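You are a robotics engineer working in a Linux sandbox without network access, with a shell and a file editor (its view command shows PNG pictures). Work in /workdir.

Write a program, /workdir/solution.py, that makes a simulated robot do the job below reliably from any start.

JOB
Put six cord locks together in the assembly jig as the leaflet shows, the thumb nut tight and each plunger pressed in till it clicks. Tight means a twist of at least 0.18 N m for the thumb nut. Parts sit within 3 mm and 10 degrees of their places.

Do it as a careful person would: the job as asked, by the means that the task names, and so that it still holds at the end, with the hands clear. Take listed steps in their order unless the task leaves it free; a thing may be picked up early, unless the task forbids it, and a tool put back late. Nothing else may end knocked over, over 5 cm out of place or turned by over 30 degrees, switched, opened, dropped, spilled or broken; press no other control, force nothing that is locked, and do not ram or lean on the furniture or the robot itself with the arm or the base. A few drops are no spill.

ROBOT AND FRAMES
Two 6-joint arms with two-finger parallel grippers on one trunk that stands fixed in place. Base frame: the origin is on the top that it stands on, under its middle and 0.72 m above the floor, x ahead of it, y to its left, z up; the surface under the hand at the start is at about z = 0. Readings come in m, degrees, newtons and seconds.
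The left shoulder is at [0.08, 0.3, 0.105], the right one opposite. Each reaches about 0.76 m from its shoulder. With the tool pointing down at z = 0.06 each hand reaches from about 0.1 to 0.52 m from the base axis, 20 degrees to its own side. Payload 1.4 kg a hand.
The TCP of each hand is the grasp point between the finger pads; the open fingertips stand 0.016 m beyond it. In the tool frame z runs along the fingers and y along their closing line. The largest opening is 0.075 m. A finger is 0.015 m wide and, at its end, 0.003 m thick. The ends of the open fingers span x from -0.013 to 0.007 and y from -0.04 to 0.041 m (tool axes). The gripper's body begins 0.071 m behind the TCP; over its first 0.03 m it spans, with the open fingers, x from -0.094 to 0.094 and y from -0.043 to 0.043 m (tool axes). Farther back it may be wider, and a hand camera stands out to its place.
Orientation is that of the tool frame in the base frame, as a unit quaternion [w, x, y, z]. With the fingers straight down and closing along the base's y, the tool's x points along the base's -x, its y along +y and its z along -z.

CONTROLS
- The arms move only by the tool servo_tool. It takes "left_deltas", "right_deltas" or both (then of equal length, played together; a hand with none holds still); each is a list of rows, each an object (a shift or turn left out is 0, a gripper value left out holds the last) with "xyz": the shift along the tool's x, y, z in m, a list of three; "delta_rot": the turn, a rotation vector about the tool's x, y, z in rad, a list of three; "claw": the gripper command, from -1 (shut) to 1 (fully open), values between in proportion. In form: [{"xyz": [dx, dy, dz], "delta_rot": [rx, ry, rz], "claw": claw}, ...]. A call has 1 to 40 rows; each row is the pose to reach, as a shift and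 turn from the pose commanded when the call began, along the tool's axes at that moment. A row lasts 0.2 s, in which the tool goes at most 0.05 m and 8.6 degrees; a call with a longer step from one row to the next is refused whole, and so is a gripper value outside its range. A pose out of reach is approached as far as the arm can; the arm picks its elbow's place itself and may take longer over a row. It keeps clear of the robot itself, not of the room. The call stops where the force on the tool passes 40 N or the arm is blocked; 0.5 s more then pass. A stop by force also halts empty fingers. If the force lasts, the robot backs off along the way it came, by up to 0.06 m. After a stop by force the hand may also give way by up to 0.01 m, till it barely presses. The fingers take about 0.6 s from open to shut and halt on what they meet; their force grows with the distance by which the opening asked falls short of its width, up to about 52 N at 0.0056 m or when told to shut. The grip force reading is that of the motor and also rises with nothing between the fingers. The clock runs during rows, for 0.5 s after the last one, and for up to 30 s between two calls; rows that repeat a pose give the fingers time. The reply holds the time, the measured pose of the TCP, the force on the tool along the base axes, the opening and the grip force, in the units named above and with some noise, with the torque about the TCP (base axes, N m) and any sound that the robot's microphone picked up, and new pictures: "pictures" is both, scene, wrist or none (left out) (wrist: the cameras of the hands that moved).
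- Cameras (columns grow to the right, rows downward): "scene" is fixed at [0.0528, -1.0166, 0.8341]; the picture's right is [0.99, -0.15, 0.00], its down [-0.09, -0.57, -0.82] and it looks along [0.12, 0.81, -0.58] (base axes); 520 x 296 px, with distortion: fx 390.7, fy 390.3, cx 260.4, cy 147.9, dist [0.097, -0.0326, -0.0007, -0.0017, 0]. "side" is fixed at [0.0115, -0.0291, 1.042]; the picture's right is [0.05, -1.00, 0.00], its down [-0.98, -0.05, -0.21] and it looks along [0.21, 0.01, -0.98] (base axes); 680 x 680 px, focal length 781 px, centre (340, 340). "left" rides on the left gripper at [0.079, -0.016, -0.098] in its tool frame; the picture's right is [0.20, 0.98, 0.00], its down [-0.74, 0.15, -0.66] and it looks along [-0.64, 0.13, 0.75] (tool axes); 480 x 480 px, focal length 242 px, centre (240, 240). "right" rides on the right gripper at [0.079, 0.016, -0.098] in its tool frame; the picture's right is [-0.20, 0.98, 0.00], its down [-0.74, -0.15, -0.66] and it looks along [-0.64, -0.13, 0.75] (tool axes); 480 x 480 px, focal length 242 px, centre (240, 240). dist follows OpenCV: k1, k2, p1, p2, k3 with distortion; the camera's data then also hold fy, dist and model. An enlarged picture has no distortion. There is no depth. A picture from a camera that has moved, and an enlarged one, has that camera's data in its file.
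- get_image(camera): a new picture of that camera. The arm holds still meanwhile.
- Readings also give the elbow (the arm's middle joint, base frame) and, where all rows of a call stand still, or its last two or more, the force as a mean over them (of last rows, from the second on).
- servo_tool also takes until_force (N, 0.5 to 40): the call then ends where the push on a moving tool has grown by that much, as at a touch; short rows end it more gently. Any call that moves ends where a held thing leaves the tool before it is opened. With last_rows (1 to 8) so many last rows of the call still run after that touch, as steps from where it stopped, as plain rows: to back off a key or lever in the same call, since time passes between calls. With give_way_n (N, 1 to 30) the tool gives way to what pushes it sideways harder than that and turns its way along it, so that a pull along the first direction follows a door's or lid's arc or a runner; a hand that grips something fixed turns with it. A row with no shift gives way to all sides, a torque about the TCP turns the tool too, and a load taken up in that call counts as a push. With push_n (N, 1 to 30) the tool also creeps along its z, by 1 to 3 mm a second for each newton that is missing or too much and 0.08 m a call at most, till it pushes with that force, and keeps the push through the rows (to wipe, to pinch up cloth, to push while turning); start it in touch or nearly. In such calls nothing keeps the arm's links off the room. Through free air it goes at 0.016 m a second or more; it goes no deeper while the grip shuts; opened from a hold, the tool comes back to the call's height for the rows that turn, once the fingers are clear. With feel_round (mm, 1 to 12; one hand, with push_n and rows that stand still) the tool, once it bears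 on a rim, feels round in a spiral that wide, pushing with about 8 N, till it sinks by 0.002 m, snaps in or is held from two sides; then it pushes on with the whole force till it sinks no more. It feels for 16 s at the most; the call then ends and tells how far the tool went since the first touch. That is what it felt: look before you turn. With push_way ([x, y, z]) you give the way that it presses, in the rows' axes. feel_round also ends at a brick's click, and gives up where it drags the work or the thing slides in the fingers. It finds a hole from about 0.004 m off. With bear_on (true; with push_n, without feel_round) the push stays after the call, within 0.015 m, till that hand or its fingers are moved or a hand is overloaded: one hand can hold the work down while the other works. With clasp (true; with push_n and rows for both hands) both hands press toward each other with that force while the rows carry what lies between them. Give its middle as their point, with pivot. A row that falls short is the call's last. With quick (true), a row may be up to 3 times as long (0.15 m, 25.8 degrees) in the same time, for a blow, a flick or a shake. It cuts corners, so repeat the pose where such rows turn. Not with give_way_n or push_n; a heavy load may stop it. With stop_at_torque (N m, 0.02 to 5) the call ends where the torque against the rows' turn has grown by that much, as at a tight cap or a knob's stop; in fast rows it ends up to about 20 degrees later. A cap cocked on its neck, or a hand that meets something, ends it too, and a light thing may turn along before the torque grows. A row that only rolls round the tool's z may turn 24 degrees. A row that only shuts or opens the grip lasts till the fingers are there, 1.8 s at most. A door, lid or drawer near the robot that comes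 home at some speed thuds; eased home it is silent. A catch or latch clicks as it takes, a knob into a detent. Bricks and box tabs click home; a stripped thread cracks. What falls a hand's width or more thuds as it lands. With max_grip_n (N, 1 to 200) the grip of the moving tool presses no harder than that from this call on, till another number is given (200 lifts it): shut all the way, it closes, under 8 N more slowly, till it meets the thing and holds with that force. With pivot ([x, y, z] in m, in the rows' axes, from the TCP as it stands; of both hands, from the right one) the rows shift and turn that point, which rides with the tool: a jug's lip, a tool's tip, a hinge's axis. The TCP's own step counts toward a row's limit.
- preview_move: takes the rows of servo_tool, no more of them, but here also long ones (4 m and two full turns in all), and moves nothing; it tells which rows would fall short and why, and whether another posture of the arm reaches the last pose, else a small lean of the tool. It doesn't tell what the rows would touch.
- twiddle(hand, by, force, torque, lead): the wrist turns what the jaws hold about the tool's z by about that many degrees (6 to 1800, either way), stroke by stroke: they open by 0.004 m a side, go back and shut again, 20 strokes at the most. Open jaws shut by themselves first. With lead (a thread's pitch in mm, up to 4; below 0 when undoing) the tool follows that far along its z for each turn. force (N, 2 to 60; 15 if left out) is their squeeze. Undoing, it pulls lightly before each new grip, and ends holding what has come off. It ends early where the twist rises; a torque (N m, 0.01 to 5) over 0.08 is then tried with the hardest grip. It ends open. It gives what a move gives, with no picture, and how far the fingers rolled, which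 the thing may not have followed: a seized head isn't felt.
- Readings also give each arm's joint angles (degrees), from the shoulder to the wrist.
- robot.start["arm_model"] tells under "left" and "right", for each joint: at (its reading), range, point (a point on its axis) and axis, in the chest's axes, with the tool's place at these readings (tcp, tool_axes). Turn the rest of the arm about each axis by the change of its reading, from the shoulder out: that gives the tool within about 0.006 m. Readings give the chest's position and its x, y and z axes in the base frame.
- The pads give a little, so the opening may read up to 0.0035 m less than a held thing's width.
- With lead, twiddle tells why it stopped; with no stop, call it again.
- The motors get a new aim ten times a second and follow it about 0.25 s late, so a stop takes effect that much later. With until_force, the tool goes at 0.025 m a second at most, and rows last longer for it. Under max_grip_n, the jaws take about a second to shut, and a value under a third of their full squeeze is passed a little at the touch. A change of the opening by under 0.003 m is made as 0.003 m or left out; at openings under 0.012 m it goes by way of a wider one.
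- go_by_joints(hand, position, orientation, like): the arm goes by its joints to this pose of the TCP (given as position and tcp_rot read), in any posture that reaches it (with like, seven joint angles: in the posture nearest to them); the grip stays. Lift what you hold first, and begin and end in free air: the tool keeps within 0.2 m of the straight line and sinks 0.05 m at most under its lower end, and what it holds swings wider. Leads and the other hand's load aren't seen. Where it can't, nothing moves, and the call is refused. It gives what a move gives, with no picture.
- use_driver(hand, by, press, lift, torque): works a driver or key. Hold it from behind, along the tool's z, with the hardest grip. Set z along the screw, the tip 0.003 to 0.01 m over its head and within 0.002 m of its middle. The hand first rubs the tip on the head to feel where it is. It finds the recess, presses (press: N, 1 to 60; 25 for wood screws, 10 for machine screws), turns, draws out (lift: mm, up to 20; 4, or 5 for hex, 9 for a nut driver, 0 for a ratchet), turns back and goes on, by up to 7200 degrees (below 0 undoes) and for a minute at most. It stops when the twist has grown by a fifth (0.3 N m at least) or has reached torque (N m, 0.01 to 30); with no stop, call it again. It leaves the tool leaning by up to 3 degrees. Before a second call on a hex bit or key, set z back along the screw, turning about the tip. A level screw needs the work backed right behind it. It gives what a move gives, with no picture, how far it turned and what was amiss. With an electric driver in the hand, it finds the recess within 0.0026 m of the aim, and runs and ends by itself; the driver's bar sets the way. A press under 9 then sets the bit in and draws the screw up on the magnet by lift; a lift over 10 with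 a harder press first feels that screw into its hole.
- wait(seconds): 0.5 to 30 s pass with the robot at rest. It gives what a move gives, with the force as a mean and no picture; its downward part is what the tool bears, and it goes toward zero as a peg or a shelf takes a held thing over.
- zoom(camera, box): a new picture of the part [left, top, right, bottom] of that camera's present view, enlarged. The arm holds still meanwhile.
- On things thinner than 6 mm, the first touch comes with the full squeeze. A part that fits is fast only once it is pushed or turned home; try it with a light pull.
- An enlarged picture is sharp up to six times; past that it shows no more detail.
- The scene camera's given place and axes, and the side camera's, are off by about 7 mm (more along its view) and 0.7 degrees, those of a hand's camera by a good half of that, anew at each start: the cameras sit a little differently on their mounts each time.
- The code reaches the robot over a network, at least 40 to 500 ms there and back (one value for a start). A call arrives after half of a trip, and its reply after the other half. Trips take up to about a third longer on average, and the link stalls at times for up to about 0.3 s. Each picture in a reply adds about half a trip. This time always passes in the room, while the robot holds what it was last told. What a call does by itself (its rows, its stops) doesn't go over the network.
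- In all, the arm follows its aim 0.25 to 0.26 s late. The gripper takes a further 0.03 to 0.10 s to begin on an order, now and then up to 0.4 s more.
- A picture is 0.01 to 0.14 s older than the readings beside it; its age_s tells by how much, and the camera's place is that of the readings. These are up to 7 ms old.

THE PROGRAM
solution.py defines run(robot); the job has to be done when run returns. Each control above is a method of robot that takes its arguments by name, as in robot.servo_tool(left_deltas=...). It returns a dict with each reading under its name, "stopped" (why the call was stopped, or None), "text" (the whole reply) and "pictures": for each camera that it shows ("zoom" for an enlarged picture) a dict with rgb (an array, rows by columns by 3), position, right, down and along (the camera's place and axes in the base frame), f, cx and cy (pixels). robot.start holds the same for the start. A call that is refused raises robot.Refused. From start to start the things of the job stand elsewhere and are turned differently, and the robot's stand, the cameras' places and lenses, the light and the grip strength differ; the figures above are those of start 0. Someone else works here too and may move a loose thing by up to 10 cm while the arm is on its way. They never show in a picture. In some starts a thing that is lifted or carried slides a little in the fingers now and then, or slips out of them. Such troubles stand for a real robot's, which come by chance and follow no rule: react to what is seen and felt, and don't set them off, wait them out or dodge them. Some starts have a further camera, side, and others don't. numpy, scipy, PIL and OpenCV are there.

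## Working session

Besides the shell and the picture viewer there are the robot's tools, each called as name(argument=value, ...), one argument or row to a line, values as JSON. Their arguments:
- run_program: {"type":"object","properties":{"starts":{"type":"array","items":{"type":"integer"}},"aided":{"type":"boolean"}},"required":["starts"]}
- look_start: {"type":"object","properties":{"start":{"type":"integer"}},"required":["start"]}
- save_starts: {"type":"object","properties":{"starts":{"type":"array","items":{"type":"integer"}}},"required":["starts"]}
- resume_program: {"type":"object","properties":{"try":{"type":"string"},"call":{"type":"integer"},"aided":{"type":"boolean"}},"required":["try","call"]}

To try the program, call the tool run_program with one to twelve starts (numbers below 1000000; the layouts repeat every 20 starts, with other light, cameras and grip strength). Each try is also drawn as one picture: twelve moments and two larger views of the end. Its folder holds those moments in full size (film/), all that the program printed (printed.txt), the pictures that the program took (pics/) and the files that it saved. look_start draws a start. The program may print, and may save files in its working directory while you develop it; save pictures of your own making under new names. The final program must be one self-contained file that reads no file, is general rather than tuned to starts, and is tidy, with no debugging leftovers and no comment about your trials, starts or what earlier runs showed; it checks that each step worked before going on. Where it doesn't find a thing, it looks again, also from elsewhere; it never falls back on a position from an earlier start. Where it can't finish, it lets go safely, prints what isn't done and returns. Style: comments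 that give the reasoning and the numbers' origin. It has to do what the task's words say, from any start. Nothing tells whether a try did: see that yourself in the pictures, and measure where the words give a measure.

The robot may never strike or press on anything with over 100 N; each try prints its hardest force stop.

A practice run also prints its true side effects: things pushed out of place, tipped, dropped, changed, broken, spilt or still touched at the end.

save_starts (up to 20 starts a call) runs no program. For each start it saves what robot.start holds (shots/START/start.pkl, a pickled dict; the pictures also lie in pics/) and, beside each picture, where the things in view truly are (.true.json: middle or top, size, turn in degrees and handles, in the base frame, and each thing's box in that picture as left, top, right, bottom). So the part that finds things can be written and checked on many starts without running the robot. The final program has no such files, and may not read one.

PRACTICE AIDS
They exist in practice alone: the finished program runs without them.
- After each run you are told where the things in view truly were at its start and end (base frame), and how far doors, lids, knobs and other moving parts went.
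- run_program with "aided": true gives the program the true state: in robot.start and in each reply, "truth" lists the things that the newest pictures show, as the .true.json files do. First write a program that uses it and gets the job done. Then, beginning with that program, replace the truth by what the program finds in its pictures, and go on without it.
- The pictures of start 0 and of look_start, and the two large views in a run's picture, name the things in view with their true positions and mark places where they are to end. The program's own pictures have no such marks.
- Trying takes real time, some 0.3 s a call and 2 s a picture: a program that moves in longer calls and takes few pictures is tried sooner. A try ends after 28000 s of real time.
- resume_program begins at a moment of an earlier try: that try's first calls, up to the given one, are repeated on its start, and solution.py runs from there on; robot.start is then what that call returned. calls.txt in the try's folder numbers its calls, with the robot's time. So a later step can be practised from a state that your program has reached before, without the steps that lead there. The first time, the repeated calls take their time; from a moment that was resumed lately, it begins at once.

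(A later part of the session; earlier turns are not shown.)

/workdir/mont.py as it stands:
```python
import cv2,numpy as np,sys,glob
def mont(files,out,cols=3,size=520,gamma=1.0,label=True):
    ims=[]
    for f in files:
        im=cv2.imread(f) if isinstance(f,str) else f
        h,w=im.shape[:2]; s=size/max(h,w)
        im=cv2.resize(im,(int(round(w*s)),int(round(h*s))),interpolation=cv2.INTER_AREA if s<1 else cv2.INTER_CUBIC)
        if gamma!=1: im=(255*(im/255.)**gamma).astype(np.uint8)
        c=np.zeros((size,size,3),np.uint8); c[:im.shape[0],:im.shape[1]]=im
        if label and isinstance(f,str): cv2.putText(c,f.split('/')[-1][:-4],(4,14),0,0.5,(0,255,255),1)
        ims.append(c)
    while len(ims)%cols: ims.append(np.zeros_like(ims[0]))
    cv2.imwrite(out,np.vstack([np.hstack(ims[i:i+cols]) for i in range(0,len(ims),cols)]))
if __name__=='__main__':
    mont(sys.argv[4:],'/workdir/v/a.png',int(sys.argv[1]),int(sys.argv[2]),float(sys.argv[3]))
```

run_program(
  starts=[1000],
  aided=true,
)

```text
start 1000: the program crashed; ended at 32 s after 33 calls; force stops 0; side effects: none; picture: runs/011_start1000/film.png
truly, at the start (base frame, m): keeper bar middle [0.39, 0.098, 0.006], turned -90.0 degrees; cord lock ball middle [0.442, 0.092, 0.01], turned -42.0 degrees; small spring middle [0.445, 0.021, 0.005], turned -56.0 degrees; cord lock ball middle [0.205, 0.182, 0.01], turned 73.0 degrees; small spring middle [0.33, 0.102, 0.01], turned -83.0 degrees; cord lock ball middle [0.233, 0.309, 0.01], turned 35.0 degrees; small spring middle [0.467, -0.262, 0.005], turned -94.0 degrees; cord lock ball middle [0.191, 0.134, 0.009], turned 77.0 degrees; small spring middle [0.154, 0.041, 0.005], turned -142.0 degrees; cord lock ball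 middle [0.337, -0.031, 0.01], turned -153.0 degrees; small spring middle [0.172, -0.201, 0.005], turned -19.0 degrees; cord lock ball middle [0.394, -0.177, 0.01], turned -115.0 degrees; small spring middle [0.255, -0.165, 0.005], turned 121.0 degrees; thumb nut middle [0.242, -0.21, 0.008], turned 103.0 degrees; loose plunger middle [0.148, 0.219, 0.006], turned -16.0 degrees; loose plunger middle [0.264, -0.024, 0.006], turned 167.0 degrees
truly, at the end (base frame, m): keeper bar middle [0.39, 0.098, 0.006], turned -90.0 degrees; cord lock ball middle [0.442, 0.092, 0.01], turned -42.0 degrees; small spring middle [0.445, 0.021, 0.005], turned -56.0 degrees; cord lock ball middle [0.205, 0.182, 0.01], turned 73.0 degrees; small spring middle [0.33, 0.102, 0.01], turned -83.0 degrees; cord lock ball middle [0.233, 0.309, 0.01], turned 35.0 degrees; small spring middle [0.467, -0.262, 0.005], turned -94.0 degrees; cord lock ball middle [0.191, 0.134, 0.009], turned 77.0 degrees; small spring middle [0.154, 0.041, 0.005], turned -142.0 degrees; cord lock ball middle [0.337, -0.031, 0.01], turned -153.0 degrees; small spring middle [0.172, -0.201, 0.005], turned -19.0 degrees; cord lock ball middle [0.394, -0.177, 0.01], turned -115.0 degrees; small spring middle [0.255, -0.165, 0.005], turned 121.0 degrees; thumb nut middle [0.242, -0.21, 0.008], turned 103.0 degrees; loose plunger middle [0.148, 0.219, 0.006], turned -16.0 degrees; loose plunger middle [0.264, -0.024, 0.006], turned 167.0 degrees
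LOST [0.1377 0.2069 0.0773] [0.137259   0.20732455 0.05160346]
LOST [0.1538 0.225  0.0747] [0.22340823 0.29801106 0.06719653]
LOST [0.1538 0.225  0.0747] [0.22340823 0.29801106 0.03719653]
LOST [0.1538 0.225  0.0747] [0.22340823 0.29801106 0.06719653]
LOST [0.2331 0.2042 0.0717] [0.19973325 0.1176855  0.0892023 ]
LOST [0.2332 0.2042 0.0715] [0.19973325 0.1176855  0.0592023 ]
LOST [0.2332 0.2042 0.0715] [0.19973325 0.1176855  0.0892023 ]
Traceback (most recent call last):
  File "solution.py", line 21, in run
    look([.419,-.069,.006],51,-30,.16)
    ~~~~^^^^^^^^^^^^^^^^^^^^^^^^^^^^^^
  File "solution.py", line 8, in look
    jmove(a,R,p+[0,0,.03])
    ~~~~~^^^^^^^^^^^^^^^^^
  File "/workdir/dev/kin.py", line 60, in jmove
    assert margin(q1)>2*D,q1
           ^^^^^^^^^^^^^^
AssertionError: None
```

```bash
cd /workdir; python3 mont.py 4 480 0.6 runs/011_start1000/pics/*zoom.png
```

```text
(no output)
```

View /workdir/v/a.png

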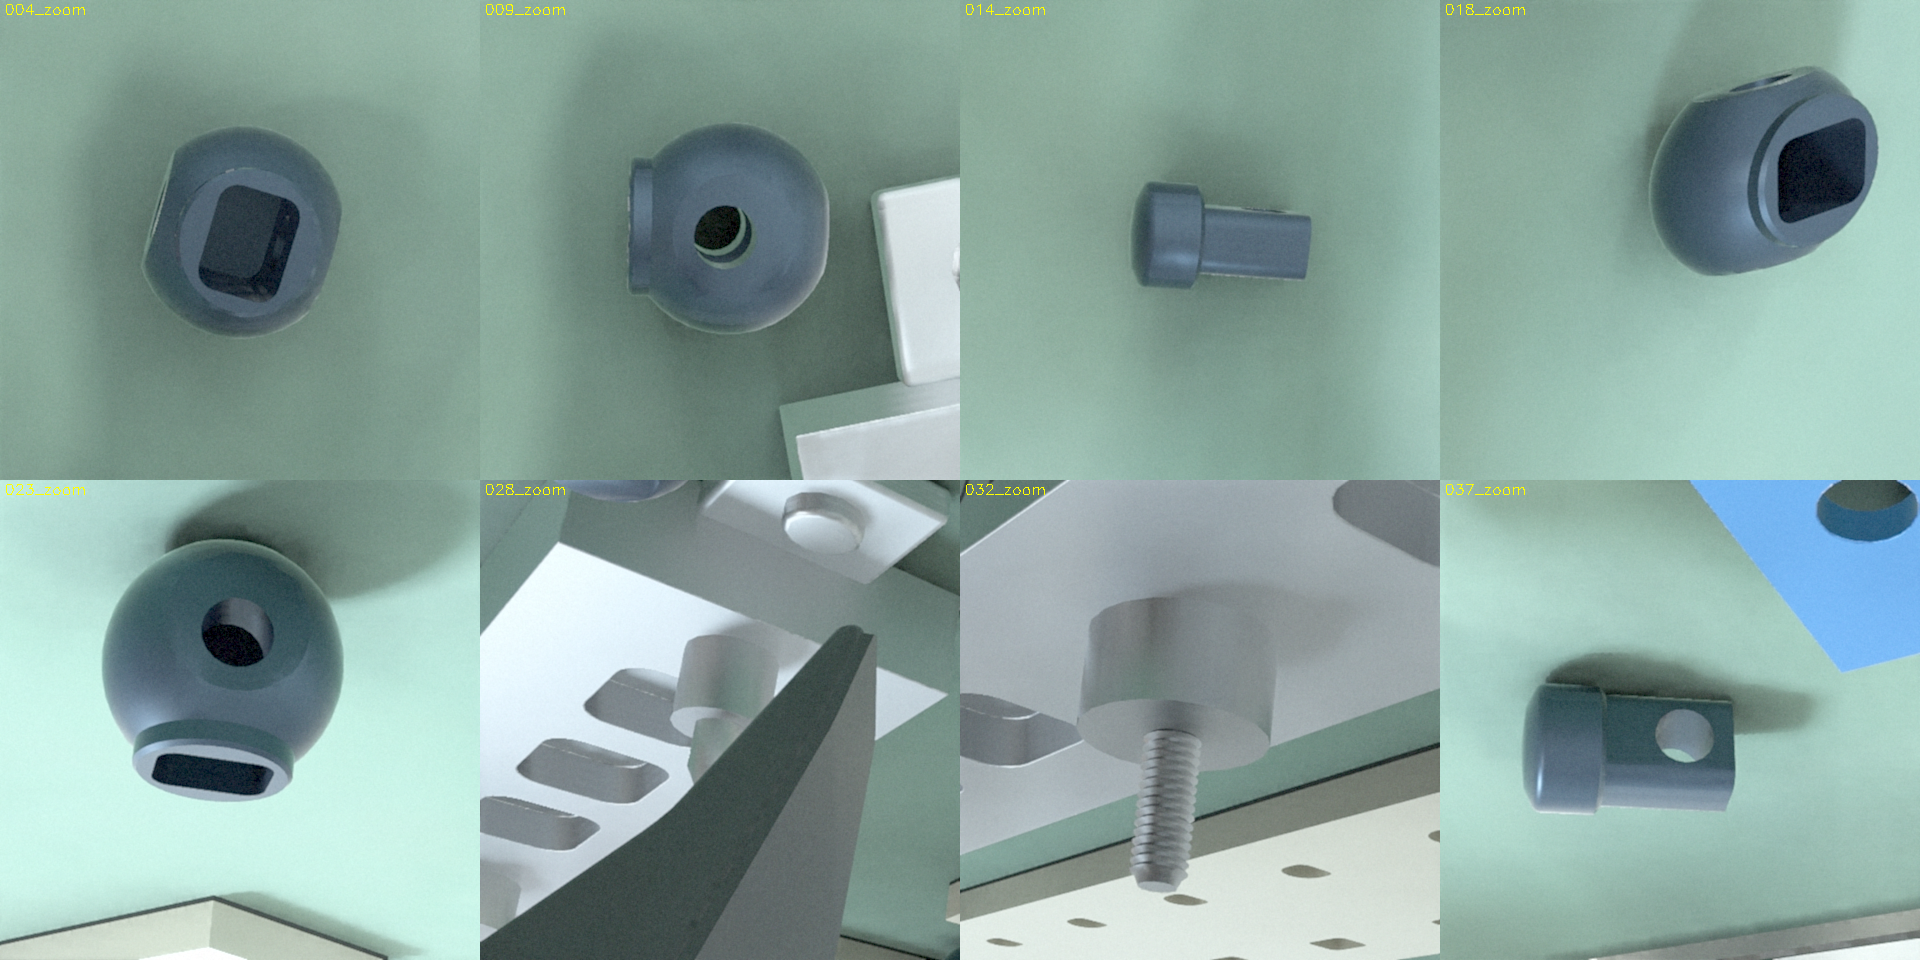

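```bash
cd /workdir && ls && cat dev/kin.py && cat dev/load.py && cat mont.py
```

```text
dev
mont.py
pics
runs
shots
solution.py
start0
v
import numpy as np
from scipy.spatial.transform import Rotation as Rot
D=np.pi/180
R0=np.diag([-1.,1,-1])
AX=np.array([[0,0,1],[0,1,0],[0,1,0],[0,1,0],[1,0,0],[0,0,1.]])
PT=np.array([[.06,0,0],[.08,0,.105],[.08,0,.369],[.325,0,.429],[.325,0,.355],[.325,0,.355]])
TCP0=np.array([.281,0,.18875])
SIDE={'left':1,'right':-1}
LO=np.array([-148,-88,-88,-178,-88,-118])*D; HI=np.array([148,118,85,-2,88,118])*D
def rot(v): return Rot.from_rotvec(v).as_matrix()
def log(R): return Rot.from_matrix(R).as_rotvec()
def fk(h,q,frames=False):
    R=np.eye(3);t=np.array([0,.3*SIDE[h],0]);F=[]
    for a,p,x in zip(AX,PT,q):
        r=rot(a*x);t=t+R@(p-r@p);R=R@r;F.append((R,t))
    if frames: return F
    return R@R0,R@TCP0+t
def ik(h,R,p):
    W=p+R@[-.044,0,-.16625]-[.06,.3*SIDE[h],.105]
    q1=np.arctan2(W[1],W[0])
    pit,a,b=Rot.from_matrix(rot([0,0,-q1])@R@R0).as_euler('YXZ')
    r=np.hypot(W[0],W[1])-.02+.074*np.sin(pit);z=W[2]+.074*np.cos(pit)
    L1=.264;L2=np.hypot(.245,.06);d=np.hypot(r,z)
    c=(d*d-L1*L1-L2*L2)/(2*L1*L2)
    if abs(c)>1: return None
    e=np.arccos(c)
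    q2=np.arctan2(r,z)-np.arctan2(L2*np.sin(e),L1+L2*np.cos(e))
    q3=e-np.arctan2(.245,.06)
    return np.array([q1,q2,q3,pit-q2-q3,a,b])
def margin(q): return -1 if q is None else min((q-LO).min(),(HI-q).min())
def qread(h,j):
    s=SIDE[h]
    return np.array([-s*j[0],j[1],j[3]-90,j[4]-90,s*(j[5]-90),s*j[6]])*D
def pose(r,h):
    w,x,y,z=r[h+'_tcp_rot']
    return Rot.from_quat([x,y,z,w]).as_matrix(),np.array(r[h+'_position'])
def down(yaw,pitch=0,roll=0): return rot([0,0,yaw*D])@rot([0,pitch*D,0])@rot([roll*D,0,0])@R0
class Arm:
    def __init__(s,robot,h):
        s.robot=robot;s.h=h;s.r=robot.start;s.R,s.p=pose(s.r,h);s.cR,s.cp=s.R,s.p
    def send(s,poses,claw=None,**kw):
        for k in range(0,len(poses),40):
            ch=poses[k:k+40]
            rows=[{'xyz':list(s.cR.T@(p-s.cp)),'delta_rot':list(log(s.cR.T@R))} for R,p in ch]
            if claw is not None:
                for r in rows: r['claw']=claw
            s.r=s.robot.servo_tool(**{s.h+'_deltas':rows},**kw)
            s.cR,s.cp=ch[-1];s.R,s.p=pose(s.r,s.h)
            if s.r['stopped']:
                print('STOP',s.r['stopped']);s.cR,s.cp=s.R,s.p;break
        return s.r
    def line(s,R,p,step=.04,**kw):
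        p=np.array(p,float);v=log(s.cR.T@R);n=int(max(np.linalg.norm(p-s.cp)/step,np.linalg.norm(v)/(7*D)))+1
        return s.send([(s.cR@rot(v*(i+1)/n),s.cp+(p-s.cp)*(i+1)/n) for i in range(n)],**kw)
def proj(p,X):
    d=np.array(X)-p['position']
    return np.stack([p['cx']+p['f']*(d@p['right'])/(d@p['along']), p['cy']+p['f']*(d@p['down'])/(d@p['along'])],-1)
def jmove(a,R,p,**kw):
    q0=ik(a.h,a.cR,a.cp);q1=ik(a.h,R,np.array(p,float))
    assert margin(q1)>2*D,q1
    n=2
    while True:
        ps=[fk(a.h,q0+(q1-q0)*i/n) for i in range(n+1)]
        if all(np.linalg.norm(b[1]-c[1])<.045 and np.linalg.norm(log(b[0].T@c[0]))<8*D for b,c in zip(ps,ps[1:])): break
        n+=1
    r=a.send(ps[1:],**kw)
    if np.linalg.norm(a.p-a.cp)>.006: print('LOST',a.p,a.cp); a.cR,a.cp=a.R,a.p
    return r
def zoomat(robot,cam,p,X,w):
    u,v=proj(p,X);H,W=p['rgb'].shape[:2]
    u=int(np.clip(u-w/2,0,W-w));v=int(np.clip(v-w/2,0,H-w))
    return robot.zoom(camera=cam,box=[u,v,u+w,v+w])['pictures']['zoom']
import glob,json,cv2,numpy as np
def pic(f):
    P=json.load(open(f[:-4]+'.json'))
    for k in ('position','right','down','along'): P[k]=np.array(P[k])
    P['rgb']=cv2.imread(f)[:,:,::-1].copy();P['name']=f.split('_')[-1][:-4];P['file']=f
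    return P
def files(run): return sorted(glob.glob(f'/workdir/runs/{run}/pics/*.png'),key=lambda f:(int(f.split('/')[-1].split('_')[0]),f))
def calib(run):
    F=files(run)[4:];out=[]
    for k in range(20,len(F),5):
        P=pic(F[k]);Z=[pic(f) for f in F[k+1:k+5]]
        im=np.zeros((800,960,3),np.uint8)
        im[320:,:480]=Z[2]['rgb'];im[320:,480:]=Z[3]['rgb'];im[:400,:480]=Z[0]['rgb'][:400];im[:400,480:]=Z[1]['rgb'][:400]
        Q=dict(Z[0]);Q['rgb']=im
        out.append(dict(h=P['name'],P=P,Q=Q,Z=Z))
    return out
def rectify(P,x0,x1,y0,y1,z,res):
    from kin import proj
    y,x=np.meshgrid(np.arange(y1,y0,-res),np.arange(x1,x0,-res))
    uv=proj(P,np.stack([x,y,0*x+z],-1)).astype(np.float32)-.5
    return cv2.remap(P['rgb'],uv[...,0],uv[...,1],cv2.INTER_CUBIC)
import cv2,numpy as np,sys,glob
def mont(files,out,cols=3,size=520,gamma=1.0,label=True):
    ims=[]
    for f in files:
        im=cv2.imread(f) if isinstance(f,str) else f
        h,w=im.shape[:2]; s=size/max(h,w)
        im=cv2.resize(im,(int(round(w*s)),int(round(h*s))),interpolation=cv2.INTER_AREA if s<1 else cv2.INTER_CUBIC)
        if gamma!=1: im=(255*(im/255.)**gamma).astype(np.uint8)
        c=np.zeros((size,size,3),np.uint8); c[:im.shape[0],:im.shape[1]]=im
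        if label and isinstance(f,str): cv2.putText(c,f.split('/')[-1][:-4],(4,14),0,0.5,(0,255,255),1)
        ims.append(c)
    while len(ims)%cols: ims.append(np.zeros_like(ims[0]))
    cv2.imwrite(out,np.vstack([np.hstack(ims[i:i+cols]) for i in range(0,len(ims),cols)]))
if __name__=='__main__':
    mont(sys.argv[4:],'/workdir/v/a.png',int(sys.argv[1]),int(sys.argv[2]),float(sys.argv[3]))
```

```bash
cd /workdir && cat dev/fitcal.py && cat dev/kfit.py && cat solution.py && ls runs runs/011_start1000/pics | head -100
```

```text
import sys,pickle,cv2; sys.path[:0]=['/workdir/dev','/workdir']
from kin import *
from load import *
from scipy.optimize import least_squares
from scipy.ndimage import map_coordinates,gaussian_filter1d
np.set_printoptions(precision=3,suppress=True,linewidth=170)
CH={'small':(.27,.02),'big':(.27,.02),'bar':(-.41,.62),'jig':(.24,.13)}
DIM0={'small':[.044,.224,.01],'big':[.076,.214,.01],'bar':[.036,.276,.011],'jig':[.052,.280,.018]}
INIT={'007_start0':{'small':[.328,.117,0],'big':[.324,-.156,0],'bar':[.39,.098,0],'jig':[.221,-.028,0]},
'007_start5':{'small':[.36,.156,0],'big':[.374,-.108,0],'bar':[.431,.219,0],'jig':[.271,.022,0]},
'007_start16':{'small':[.36,.155,0],'big':[.376,-.104,0],'bar':[.44,.148,0],'jig':[.273,.03,0]}}
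def unit(n):
    w,l,h=DIM0[n];U=[];N=[]
    for s in(-1,1):
        for t in np.linspace(-.96,.96,int(l/.005)): U.append([s*.5,t*.5,1]);N.append([s,0,0])
        for t in np.linspace(-.85,.85,int(w/.002)):
            if n=='jig' and abs(t)<.6: continue
            U.append([t*.5,s*.5,1]);N.append([0,s,0])
    return np.array(U),np.array(N,float)
UN={n:unit(n) for n in DIM0}
def world(n,U,pose,dim): return (U*dim)@rot([0,0,pose[2]]).T+[pose[0],pose[1],0]
def pr(K,R,t,X):
    d=(X-t)@R;z=np.maximum(d[:,2:],1e-3);return K[0]*d[:,:2]/z+K[1:]
def samp(im,uv): return cv2.remap(im,(uv[...,0]-.5).astype(np.float32),(uv[...,1]-.5).astype(np.float32),cv2.INTER_LINEAR)
def prep(Q):
    im=cv2.GaussianBlur(Q['rgb'].astype(np.float32),(0,0),1.0)+4
    u=np.log(im[...,0]/im[...,1]);v=np.log(im[...,2]/im[...,1])
    m=(abs(u+.24)<.12)&(abs(v+.13)<.13)&(im[...,1]>40);u-=np.median(u[m]);v-=np.median(v[m]);L0=np.median(im[...,1][m])
    C={}
    for n,(a,b) in CH.items():
        C[n]=(((v>.33)&(u<-.18)&(im[...,2]>.7*L0)) if n=='bar' else (u>.14)&(abs(v-b)<.08)&(im[...,1]>(.8 if n=='jig' else 1.1)*L0)).astype(np.float32)
    f=np.zeros(u.shape,np.uint8);s=Q['f']/484.2
    cv2.fillPoly(f,[(np.array([[470,400],[500,400],[540,500],[680,670],[680,800],[170,800],[200,680],[300,680],[430,500]])*s).astype(int)],1)
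    if s>.9: f[:,474:486]=1;f[394:406]=1
    f[:6]=f[-6:]=1;f[:,:6]=f[:,-6:]=1
    return C,1-f.astype(np.float32),Q['rgb'].astype(np.float32)
def edges(K,R,t,I,poses,dims,rng,fine):
    C,ok,im=I;out=[]
    for n in poses:
        U,N=UN[n];X=world(n,U,poses[n],dims[n]);uv=pr(K,R,t,X)
        T=pr(K,R,t,X+np.cross([0,0,1],N@rot([0,0,poses[n][2]]).T)*.001)-uv;nn=np.stack([-T[:,1],T[:,0]],1);nn/=np.linalg.norm(nn,axis=1)[:,None]+1e-12
        s=np.arange(-rng-3,rng+3.1,.5);G=np.clip(uv[:,None]+nn[:,None]*s[:,None],-1e4,1e4)
        good=samp(ok,G).min(1)>.99
        p=samp(np.ascontiguousarray(im[...,2 if n=='bar' else 0]) if fine else C[n],G)
        g=-gaussian_filter1d(p,1.5 if fine else 4,order=1,axis=1)[:,5:-5];s=s[5:-5]
        k=g[:,1:-1].argmax(1)+1;i=np.arange(len(k));a,b,c=g[i,k-1],g[i,k],g[i,k+1]
        good&=(b>=a)&(b>=c)&(b>(2.5 if fine else .07))
        if fine: good&=samp(C[n],np.clip(uv-nn*4,-1e4,1e4)[None])[0]>.5
        d=s[k]+.25*(a-c)/np.minimum(a-2*b+c,-1e-9)
        out.append((n,U[good],(uv+nn*d[:,None])[good],nn[good]))
    return out
def resid(K,R,t,E,poses,dims): return np.concatenate([((pr(K,R,t,world(n,U,poses[n],dims[n]))-uv)*nn).sum(1) for n,U,uv,nn in E])
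def fitpose(K,R,t,E,poses,dims,sc,w=1):
    f=lambda x:np.r_[resid(K,R@rot(x[:3]),t+x[3:],E,poses,dims)/sc,x[:3]/.05*w,x[3:]/.005*w]
    x=least_squares(f,np.zeros(6),loss='cauchy',x_scale=.01).x
    return R@rot(x[:3]),t+x[3:]
if __name__=='__main__':
  for run in sys.argv[1:]:
    d=calib(run);poses={k:np.array(v,float) for k,v in INIT[run].items()};dims={k:np.array(v) for k,v in DIM0.items()}
    V=[]
    for x in d:
        Q=x['Q'];K=np.array([Q['f'],Q['cx'],Q['cy']]);R=Rot.from_matrix(np.array([Q['right'],Q['down'],Q['along']]).T).as_matrix();t=Q['position'];I=prep(Q)
        v=dict(h=x['h'],K=K,Rr=R,tr=t,Q=Q);V.append(v)
        del x['Z']
        for rng in (60,50,40,25,15,8):
            R,t=fitpose(K,R,t,edges(K,R,t,I,poses,dims,rng,0),poses,dims,rng/6)
        v['R'],v['t']=R,t
    names=list(poses)
    for it,(rng,fine) in enumerate(((8,0),(5,1),(3,1),(2,1),(2,1))):
        for v in V: v['E']=edges(v['K'],v['R'],v['t'],prep(v['Q']),poses,dims,rng,fine)
        for gn in range(5):
            g0=np.concatenate([np.r_[poses[n],dims[n]] for n in names]+[[0]])
            def un(g): return {n:g[6*i:6*i+3] for i,n in enumerate(names)},{n:g[6*i+3:6*i+6] for i,n in enumerate(names)}
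            H=np.zeros((25+6*len(V),)*2);b=np.zeros(len(H));allr=[]
            for i,v in enumerate(V):
                f=lambda x:resid(v['K'],v['R']@rot(x[25:28]),v['t']+x[28:],v['E'],*un(g0+x[:25]))+x[24]
                r=f(np.zeros(31));J=np.array([(f(e*1e-6)-r)/1e-6 for e in np.eye(31)]).T
                w=1/(1+(r/(rng/5))**2);idx=np.r_[:25,25+6*i:31+6*i]
                v['H']=((J.T*w)@J)[25:,25:]
                H[np.ix_(idx,idx)]+=(J.T*w)@J;b[idx]+=(J.T*w)@r;allr.append(r);v['rms']=np.median(abs(r))*1.5;v['n']=len(r)
            H+=np.eye(len(H))*1e2
            for k in (12,13,14,16,17): H[k,k]+=1e16
            if it==0:
                for k in range(24):
                    if k%6>2: H[k,k]+=1e16
            dx=-np.linalg.solve(H,b);poses,dims=un(g0+dx[:25])
            for i,v in enumerate(V): v['R']=v['R']@rot(dx[25+6*i:28+6*i]);v['t']=v['t']+dx[28+6*i:31+6*i]
        print(it,np.median(abs(np.concatenate(allr)))*1.5,'bias',dx[24])
    for n in names: print(n,poses[n]*1000,dims[n]*1000)
    print([ (i,round(v['rms'],2),v['n']) for i,v in enumerate(V) if v['rms']>.4 or v['n']<120])
    for v in V: del v['Q']
    pickle.dump((V,poses,dims),open(f'/workdir/dev/{run}.pkl','wb'))
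import sys; sys.path[:0]=['/workdir/dev','/workdir']
from fitcal import *
def mount(h):
    s=SIDE[h];return Rot.from_matrix(np.array([[.2029*s,-.7386,-.6429],[.9792,.153*s,.1332*s],[0,-.6566,.7543]])).as_matrix(),np.array([.0785,-.0162*s,-.0985])
def qs(v):
    Rm,tm=mount(v['h']);R=v['Rr']@Rm.T;return ik(v['h'],R,v['tr']-R@tm)
MASS=[(1,[.08,0,.237],1.47),(2,[.2,0,.42],.98),(3,[.36,0,.375],.47),(4,[.325,0,.35],.4),(5,[.325,0,.27],.6)]
def torque(h,q):
    F=fk(h,q,True);T=np.zeros(6)
    for j in range(6):
        for k,c,m in MASS:
            if k>=j: T[j]+=(F[j][0]@AX[j])@np.cross(F[k][0]@c+F[k][1]-F[j][0]@PT[j]-F[j][1],[0,0,-9.81*m])
    return T
rng=np.random.default_rng(1);DIRS={}
for h in SIDE:
    n=0
    while n<30:
        R=down(-SIDE[h]*45+rng.uniform(-110,110),rng.uniform(-25,30),rng.uniform(-15,15))
        T=np.array([rng.uniform(.24,.36),rng.uniform(-.1,.16),0]);v=R@[-.55,0,.83]
        cam=T-v*rng.uniform(.2,.3);p=cam-R@[.079,0,-.098]
        q=ik(h,R,p)
        if margin(q)<6*D or p[2]<.1 or not .17<p[0]<.38 or cam[0]<.12 or cam[2]<.12 or (p+R@[-.1,0,-.05])[2]<.1: continue
        n+=1
    DIRS[h]=np.array([-rng.choice([-1,1],6) for k in range(10)])
class S: pass
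def gn(f,x,n=6):
    for i in range(n):
        r=f(x)
        if i<2: J=np.array([(f(x+e*1e-6)-r)/1e-6 for e in np.eye(len(x))]).T
        w=1/(1+(r/(3*np.median(abs(r))+1))**2);x=x-np.linalg.solve((J.T*w)@J,(J.T*w)@r)
    s=S();s.x=x;s.fun=f(x);return s
def fit(V,h,terms,verbose=False):
    Q=np.array([qs(v) for v in V]);T=np.array([torque(h,q) for q in Q]);L=[np.linalg.cholesky(np.linalg.inv(np.linalg.inv(v['H'])*.4**2+np.diag([1e-4**2]*3+[5e-5**2]*3))).T for v in V]
    dq=np.sign(np.diff(Q,axis=0,prepend=Q[:1]));dq[30:]=DIRS[h]
    B={'off':1+0*Q,'grav':T,'lin':Q-Q.mean(0),'sin':np.sin(Q),'cos':np.cos(Q),'sgn':np.tanh(T/.05),'dir':dq,'sin2':np.sin(2*Q),'cos2':np.cos(2*Q)}
    Rm,tm=mount(h)
    def f(x,raw=False):
        X=dict(zip(terms,x.reshape(-1,6)));o=[]
        q=Q+sum(B[k]*X[k] for k in X if k in B);b=X.get('base',np.zeros(6));m=X['mount']
        for v,qq,l in zip(V,q,L):
            R,p=fk(h,qq)
            if 'len' in X:
                F=fk(h,qq,True);a=X['len'];p=p+F[0][0]@[a[0],a[1],0]+F[1][0]@[0,0,a[2]]+F[2][0]@[a[3],0,0]+F[3][0]@[a[4],0,a[5]]
            R=rot(b[:3])@R;p=rot(b[:3])@(p-[.06,.3*SIDE[h],0])+b[3:]+[.06,.3*SIDE[h],0]
            e=np.r_[log(v['R'].T@R@Rm@rot(m[:3])),p+R@(tm+Rm@m[3:])-v['t']];o.append(e if raw else l@e)
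        return np.array(o) if raw else np.r_[np.concatenate(o),x/.05]
    s=gn(f,np.zeros(6*len(terms)));e=f(s.x,True)
    print(h,terms,'chi %.2f'%(np.median(abs(s.fun))*1.5),'rot',np.median(abs(e[:,:3]),0)*1.5/D,'pos',np.median(abs(e[:,3:]),0)*1500)
    if verbose:
        for k,x in zip(terms,s.x.reshape(-1,6)): print('   ',k,x/D if k in B else x*1000)
    return e,Q
if __name__=='__main__':
  for run in list(INIT)[:2]:
    V,g=pickle.load(open(f'/workdir/dev/{run}_b.pkl','rb'))
    for h in SIDE:
        W=[v for v in V if v['h']==h]
        fit(W,h,['mount','off','base'])
        e,Q=fit(W,h,['mount','off','grav','base'])
        if run=='007_start0':
          Rm,tm=mount(h)
          for k in range(30,40):
            R,p=fk(h,Q[k]);J=[]
            for d in np.eye(6):
                R2,p2=fk(h,Q[k]+d*1e-6);J.append(np.r_[log((R@Rm).T@R2@Rm),p2+R2@tm-p-R@tm]/1e-6)
            print(-np.linalg.solve(np.array(J).T,e[k]-e[30:].mean(0))/D,DIRS[h][k-30])
        e,Q=fit(W,h,['mount','off','grav','base','dir'],True)
        print('  repeat',e[30:,:3].std(0)/D,e[30:,3:].std(0)*1000)
import sys,pickle; sys.path.insert(0,'/workdir/dev')
from kin import *
import cv2
def run(robot):
    h='left';a=Arm(robot,h)
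    def look(X,yaw,pitch,dist,w=80):
        R=down(yaw,pitch);X=np.array(X);v=R@[-.5,.13*SIDE[a.h],.856];p=X-v*dist-R@[.079,-.016*SIDE[a.h],-.098]
        jmove(a,R,p+[0,0,.03])
        P=jmove(a,R,p,pictures='wrist')['pictures'][a.h]
        zoomat(robot,a.h,P,X,w)
        jmove(a,R,p+[0,0,.03])
    a.line(a.cR,a.cp+[-.03,0,0.01])
    look([.205,.182,.01],-100,25,.17)
    look([.191,.134,.01],-110,25,.17)
    look([.148,.219,.006],-110,25,.17)
    look([.233,.309,.01],35,-35,.15)
    look([.233,.309,.01],-55,-35,.15)
    look([.22,.101,.03],-50,-40,.16)
    look([.22,-.027,.03],-60,-40,.16)
    look([.419,-.069,.006],-39,-30,.16)
    look([.419,-.069,.006],51,-30,.16)
    jmove(a,down(0,-20),[.3,SIDE[h]*.36,.16])
    a=Arm(robot,'right')
    a.line(a.cR,a.cp+[-.03,0,0.01])
    look([.242,-.21,.008],0,-35,.16)
    look([.154,.041,.005],80,-30,.15)
    look([.22,-.068,.016],90,25,.17)
    # does a tray move under a light push?
    jmove(a,down(40),[.385,-.08,.06],claw=-1);jmove(a,down(40),[.385,-.08,.022])
    r=a.line(down(40),[.355,-.08,.022],until_force=10,pictures='wrist');print(a.p,r['right_contact_force'])
runs:
002_start5
003_start0
004_start0
005_start16
006_start16
007_start0
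007_start16
007_start5
009_start0
010_start0
011_start1000

runs/011_start1000/pics:
000_left.json
000_left.png
000_right.json
000_right.png
000_scene.json
000_scene.png
000_side.json
000_side.png
003_left.json
003_left.png
004_zoom.json
004_zoom.png
008_left.json
008_left.png
009_zoom.json
009_zoom.png
013_left.json
013_left.png
014_zoom.json
014_zoom.png
017_left.json
017_left.png
018_zoom.json
018_zoom.png
022_left.json
022_left.png
023_zoom.json
023_zoom.png
027_left.json
027_left.png
028_zoom.json
028_zoom.png
031_left.json
031_left.png
032_zoom.json
032_zoom.png
036_left.json
036_left.png
037_zoom.json
037_zoom.png
```

```bash
cd /workdir && python3 mont.py 4 400 0.7 runs/011_start1000/pics/*zoom.png && cat runs/011_start1000/printed.txt | tail -30
```

```text
LOST [0.1377 0.2069 0.0773] [0.137259   0.20732455 0.05160346]
LOST [0.1538 0.225  0.0747] [0.22340823 0.29801106 0.06719653]
LOST [0.1538 0.225  0.0747] [0.22340823 0.29801106 0.03719653]
LOST [0.1538 0.225  0.0747] [0.22340823 0.29801106 0.06719653]
LOST [0.2331 0.2042 0.0717] [0.19973325 0.1176855  0.0892023 ]
LOST [0.2332 0.2042 0.0715] [0.19973325 0.1176855  0.0592023 ]
LOST [0.2332 0.2042 0.0715] [0.19973325 0.1176855  0.0892023 ]
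Traceback (most recent call last):
  File "solution.py", line 21, in run
    look([.419,-.069,.006],51,-30,.16)
    ~~~~^^^^^^^^^^^^^^^^^^^^^^^^^^^^^^
  File "solution.py", line 8, in look
    jmove(a,R,p+[0,0,.03])
    ~~~~~^^^^^^^^^^^^^^^^^
  File "/workdir/dev/kin.py", line 60, in jmove
    assert margin(q1)>2*D,q1
           ^^^^^^^^^^^^^^
AssertionError: None
```

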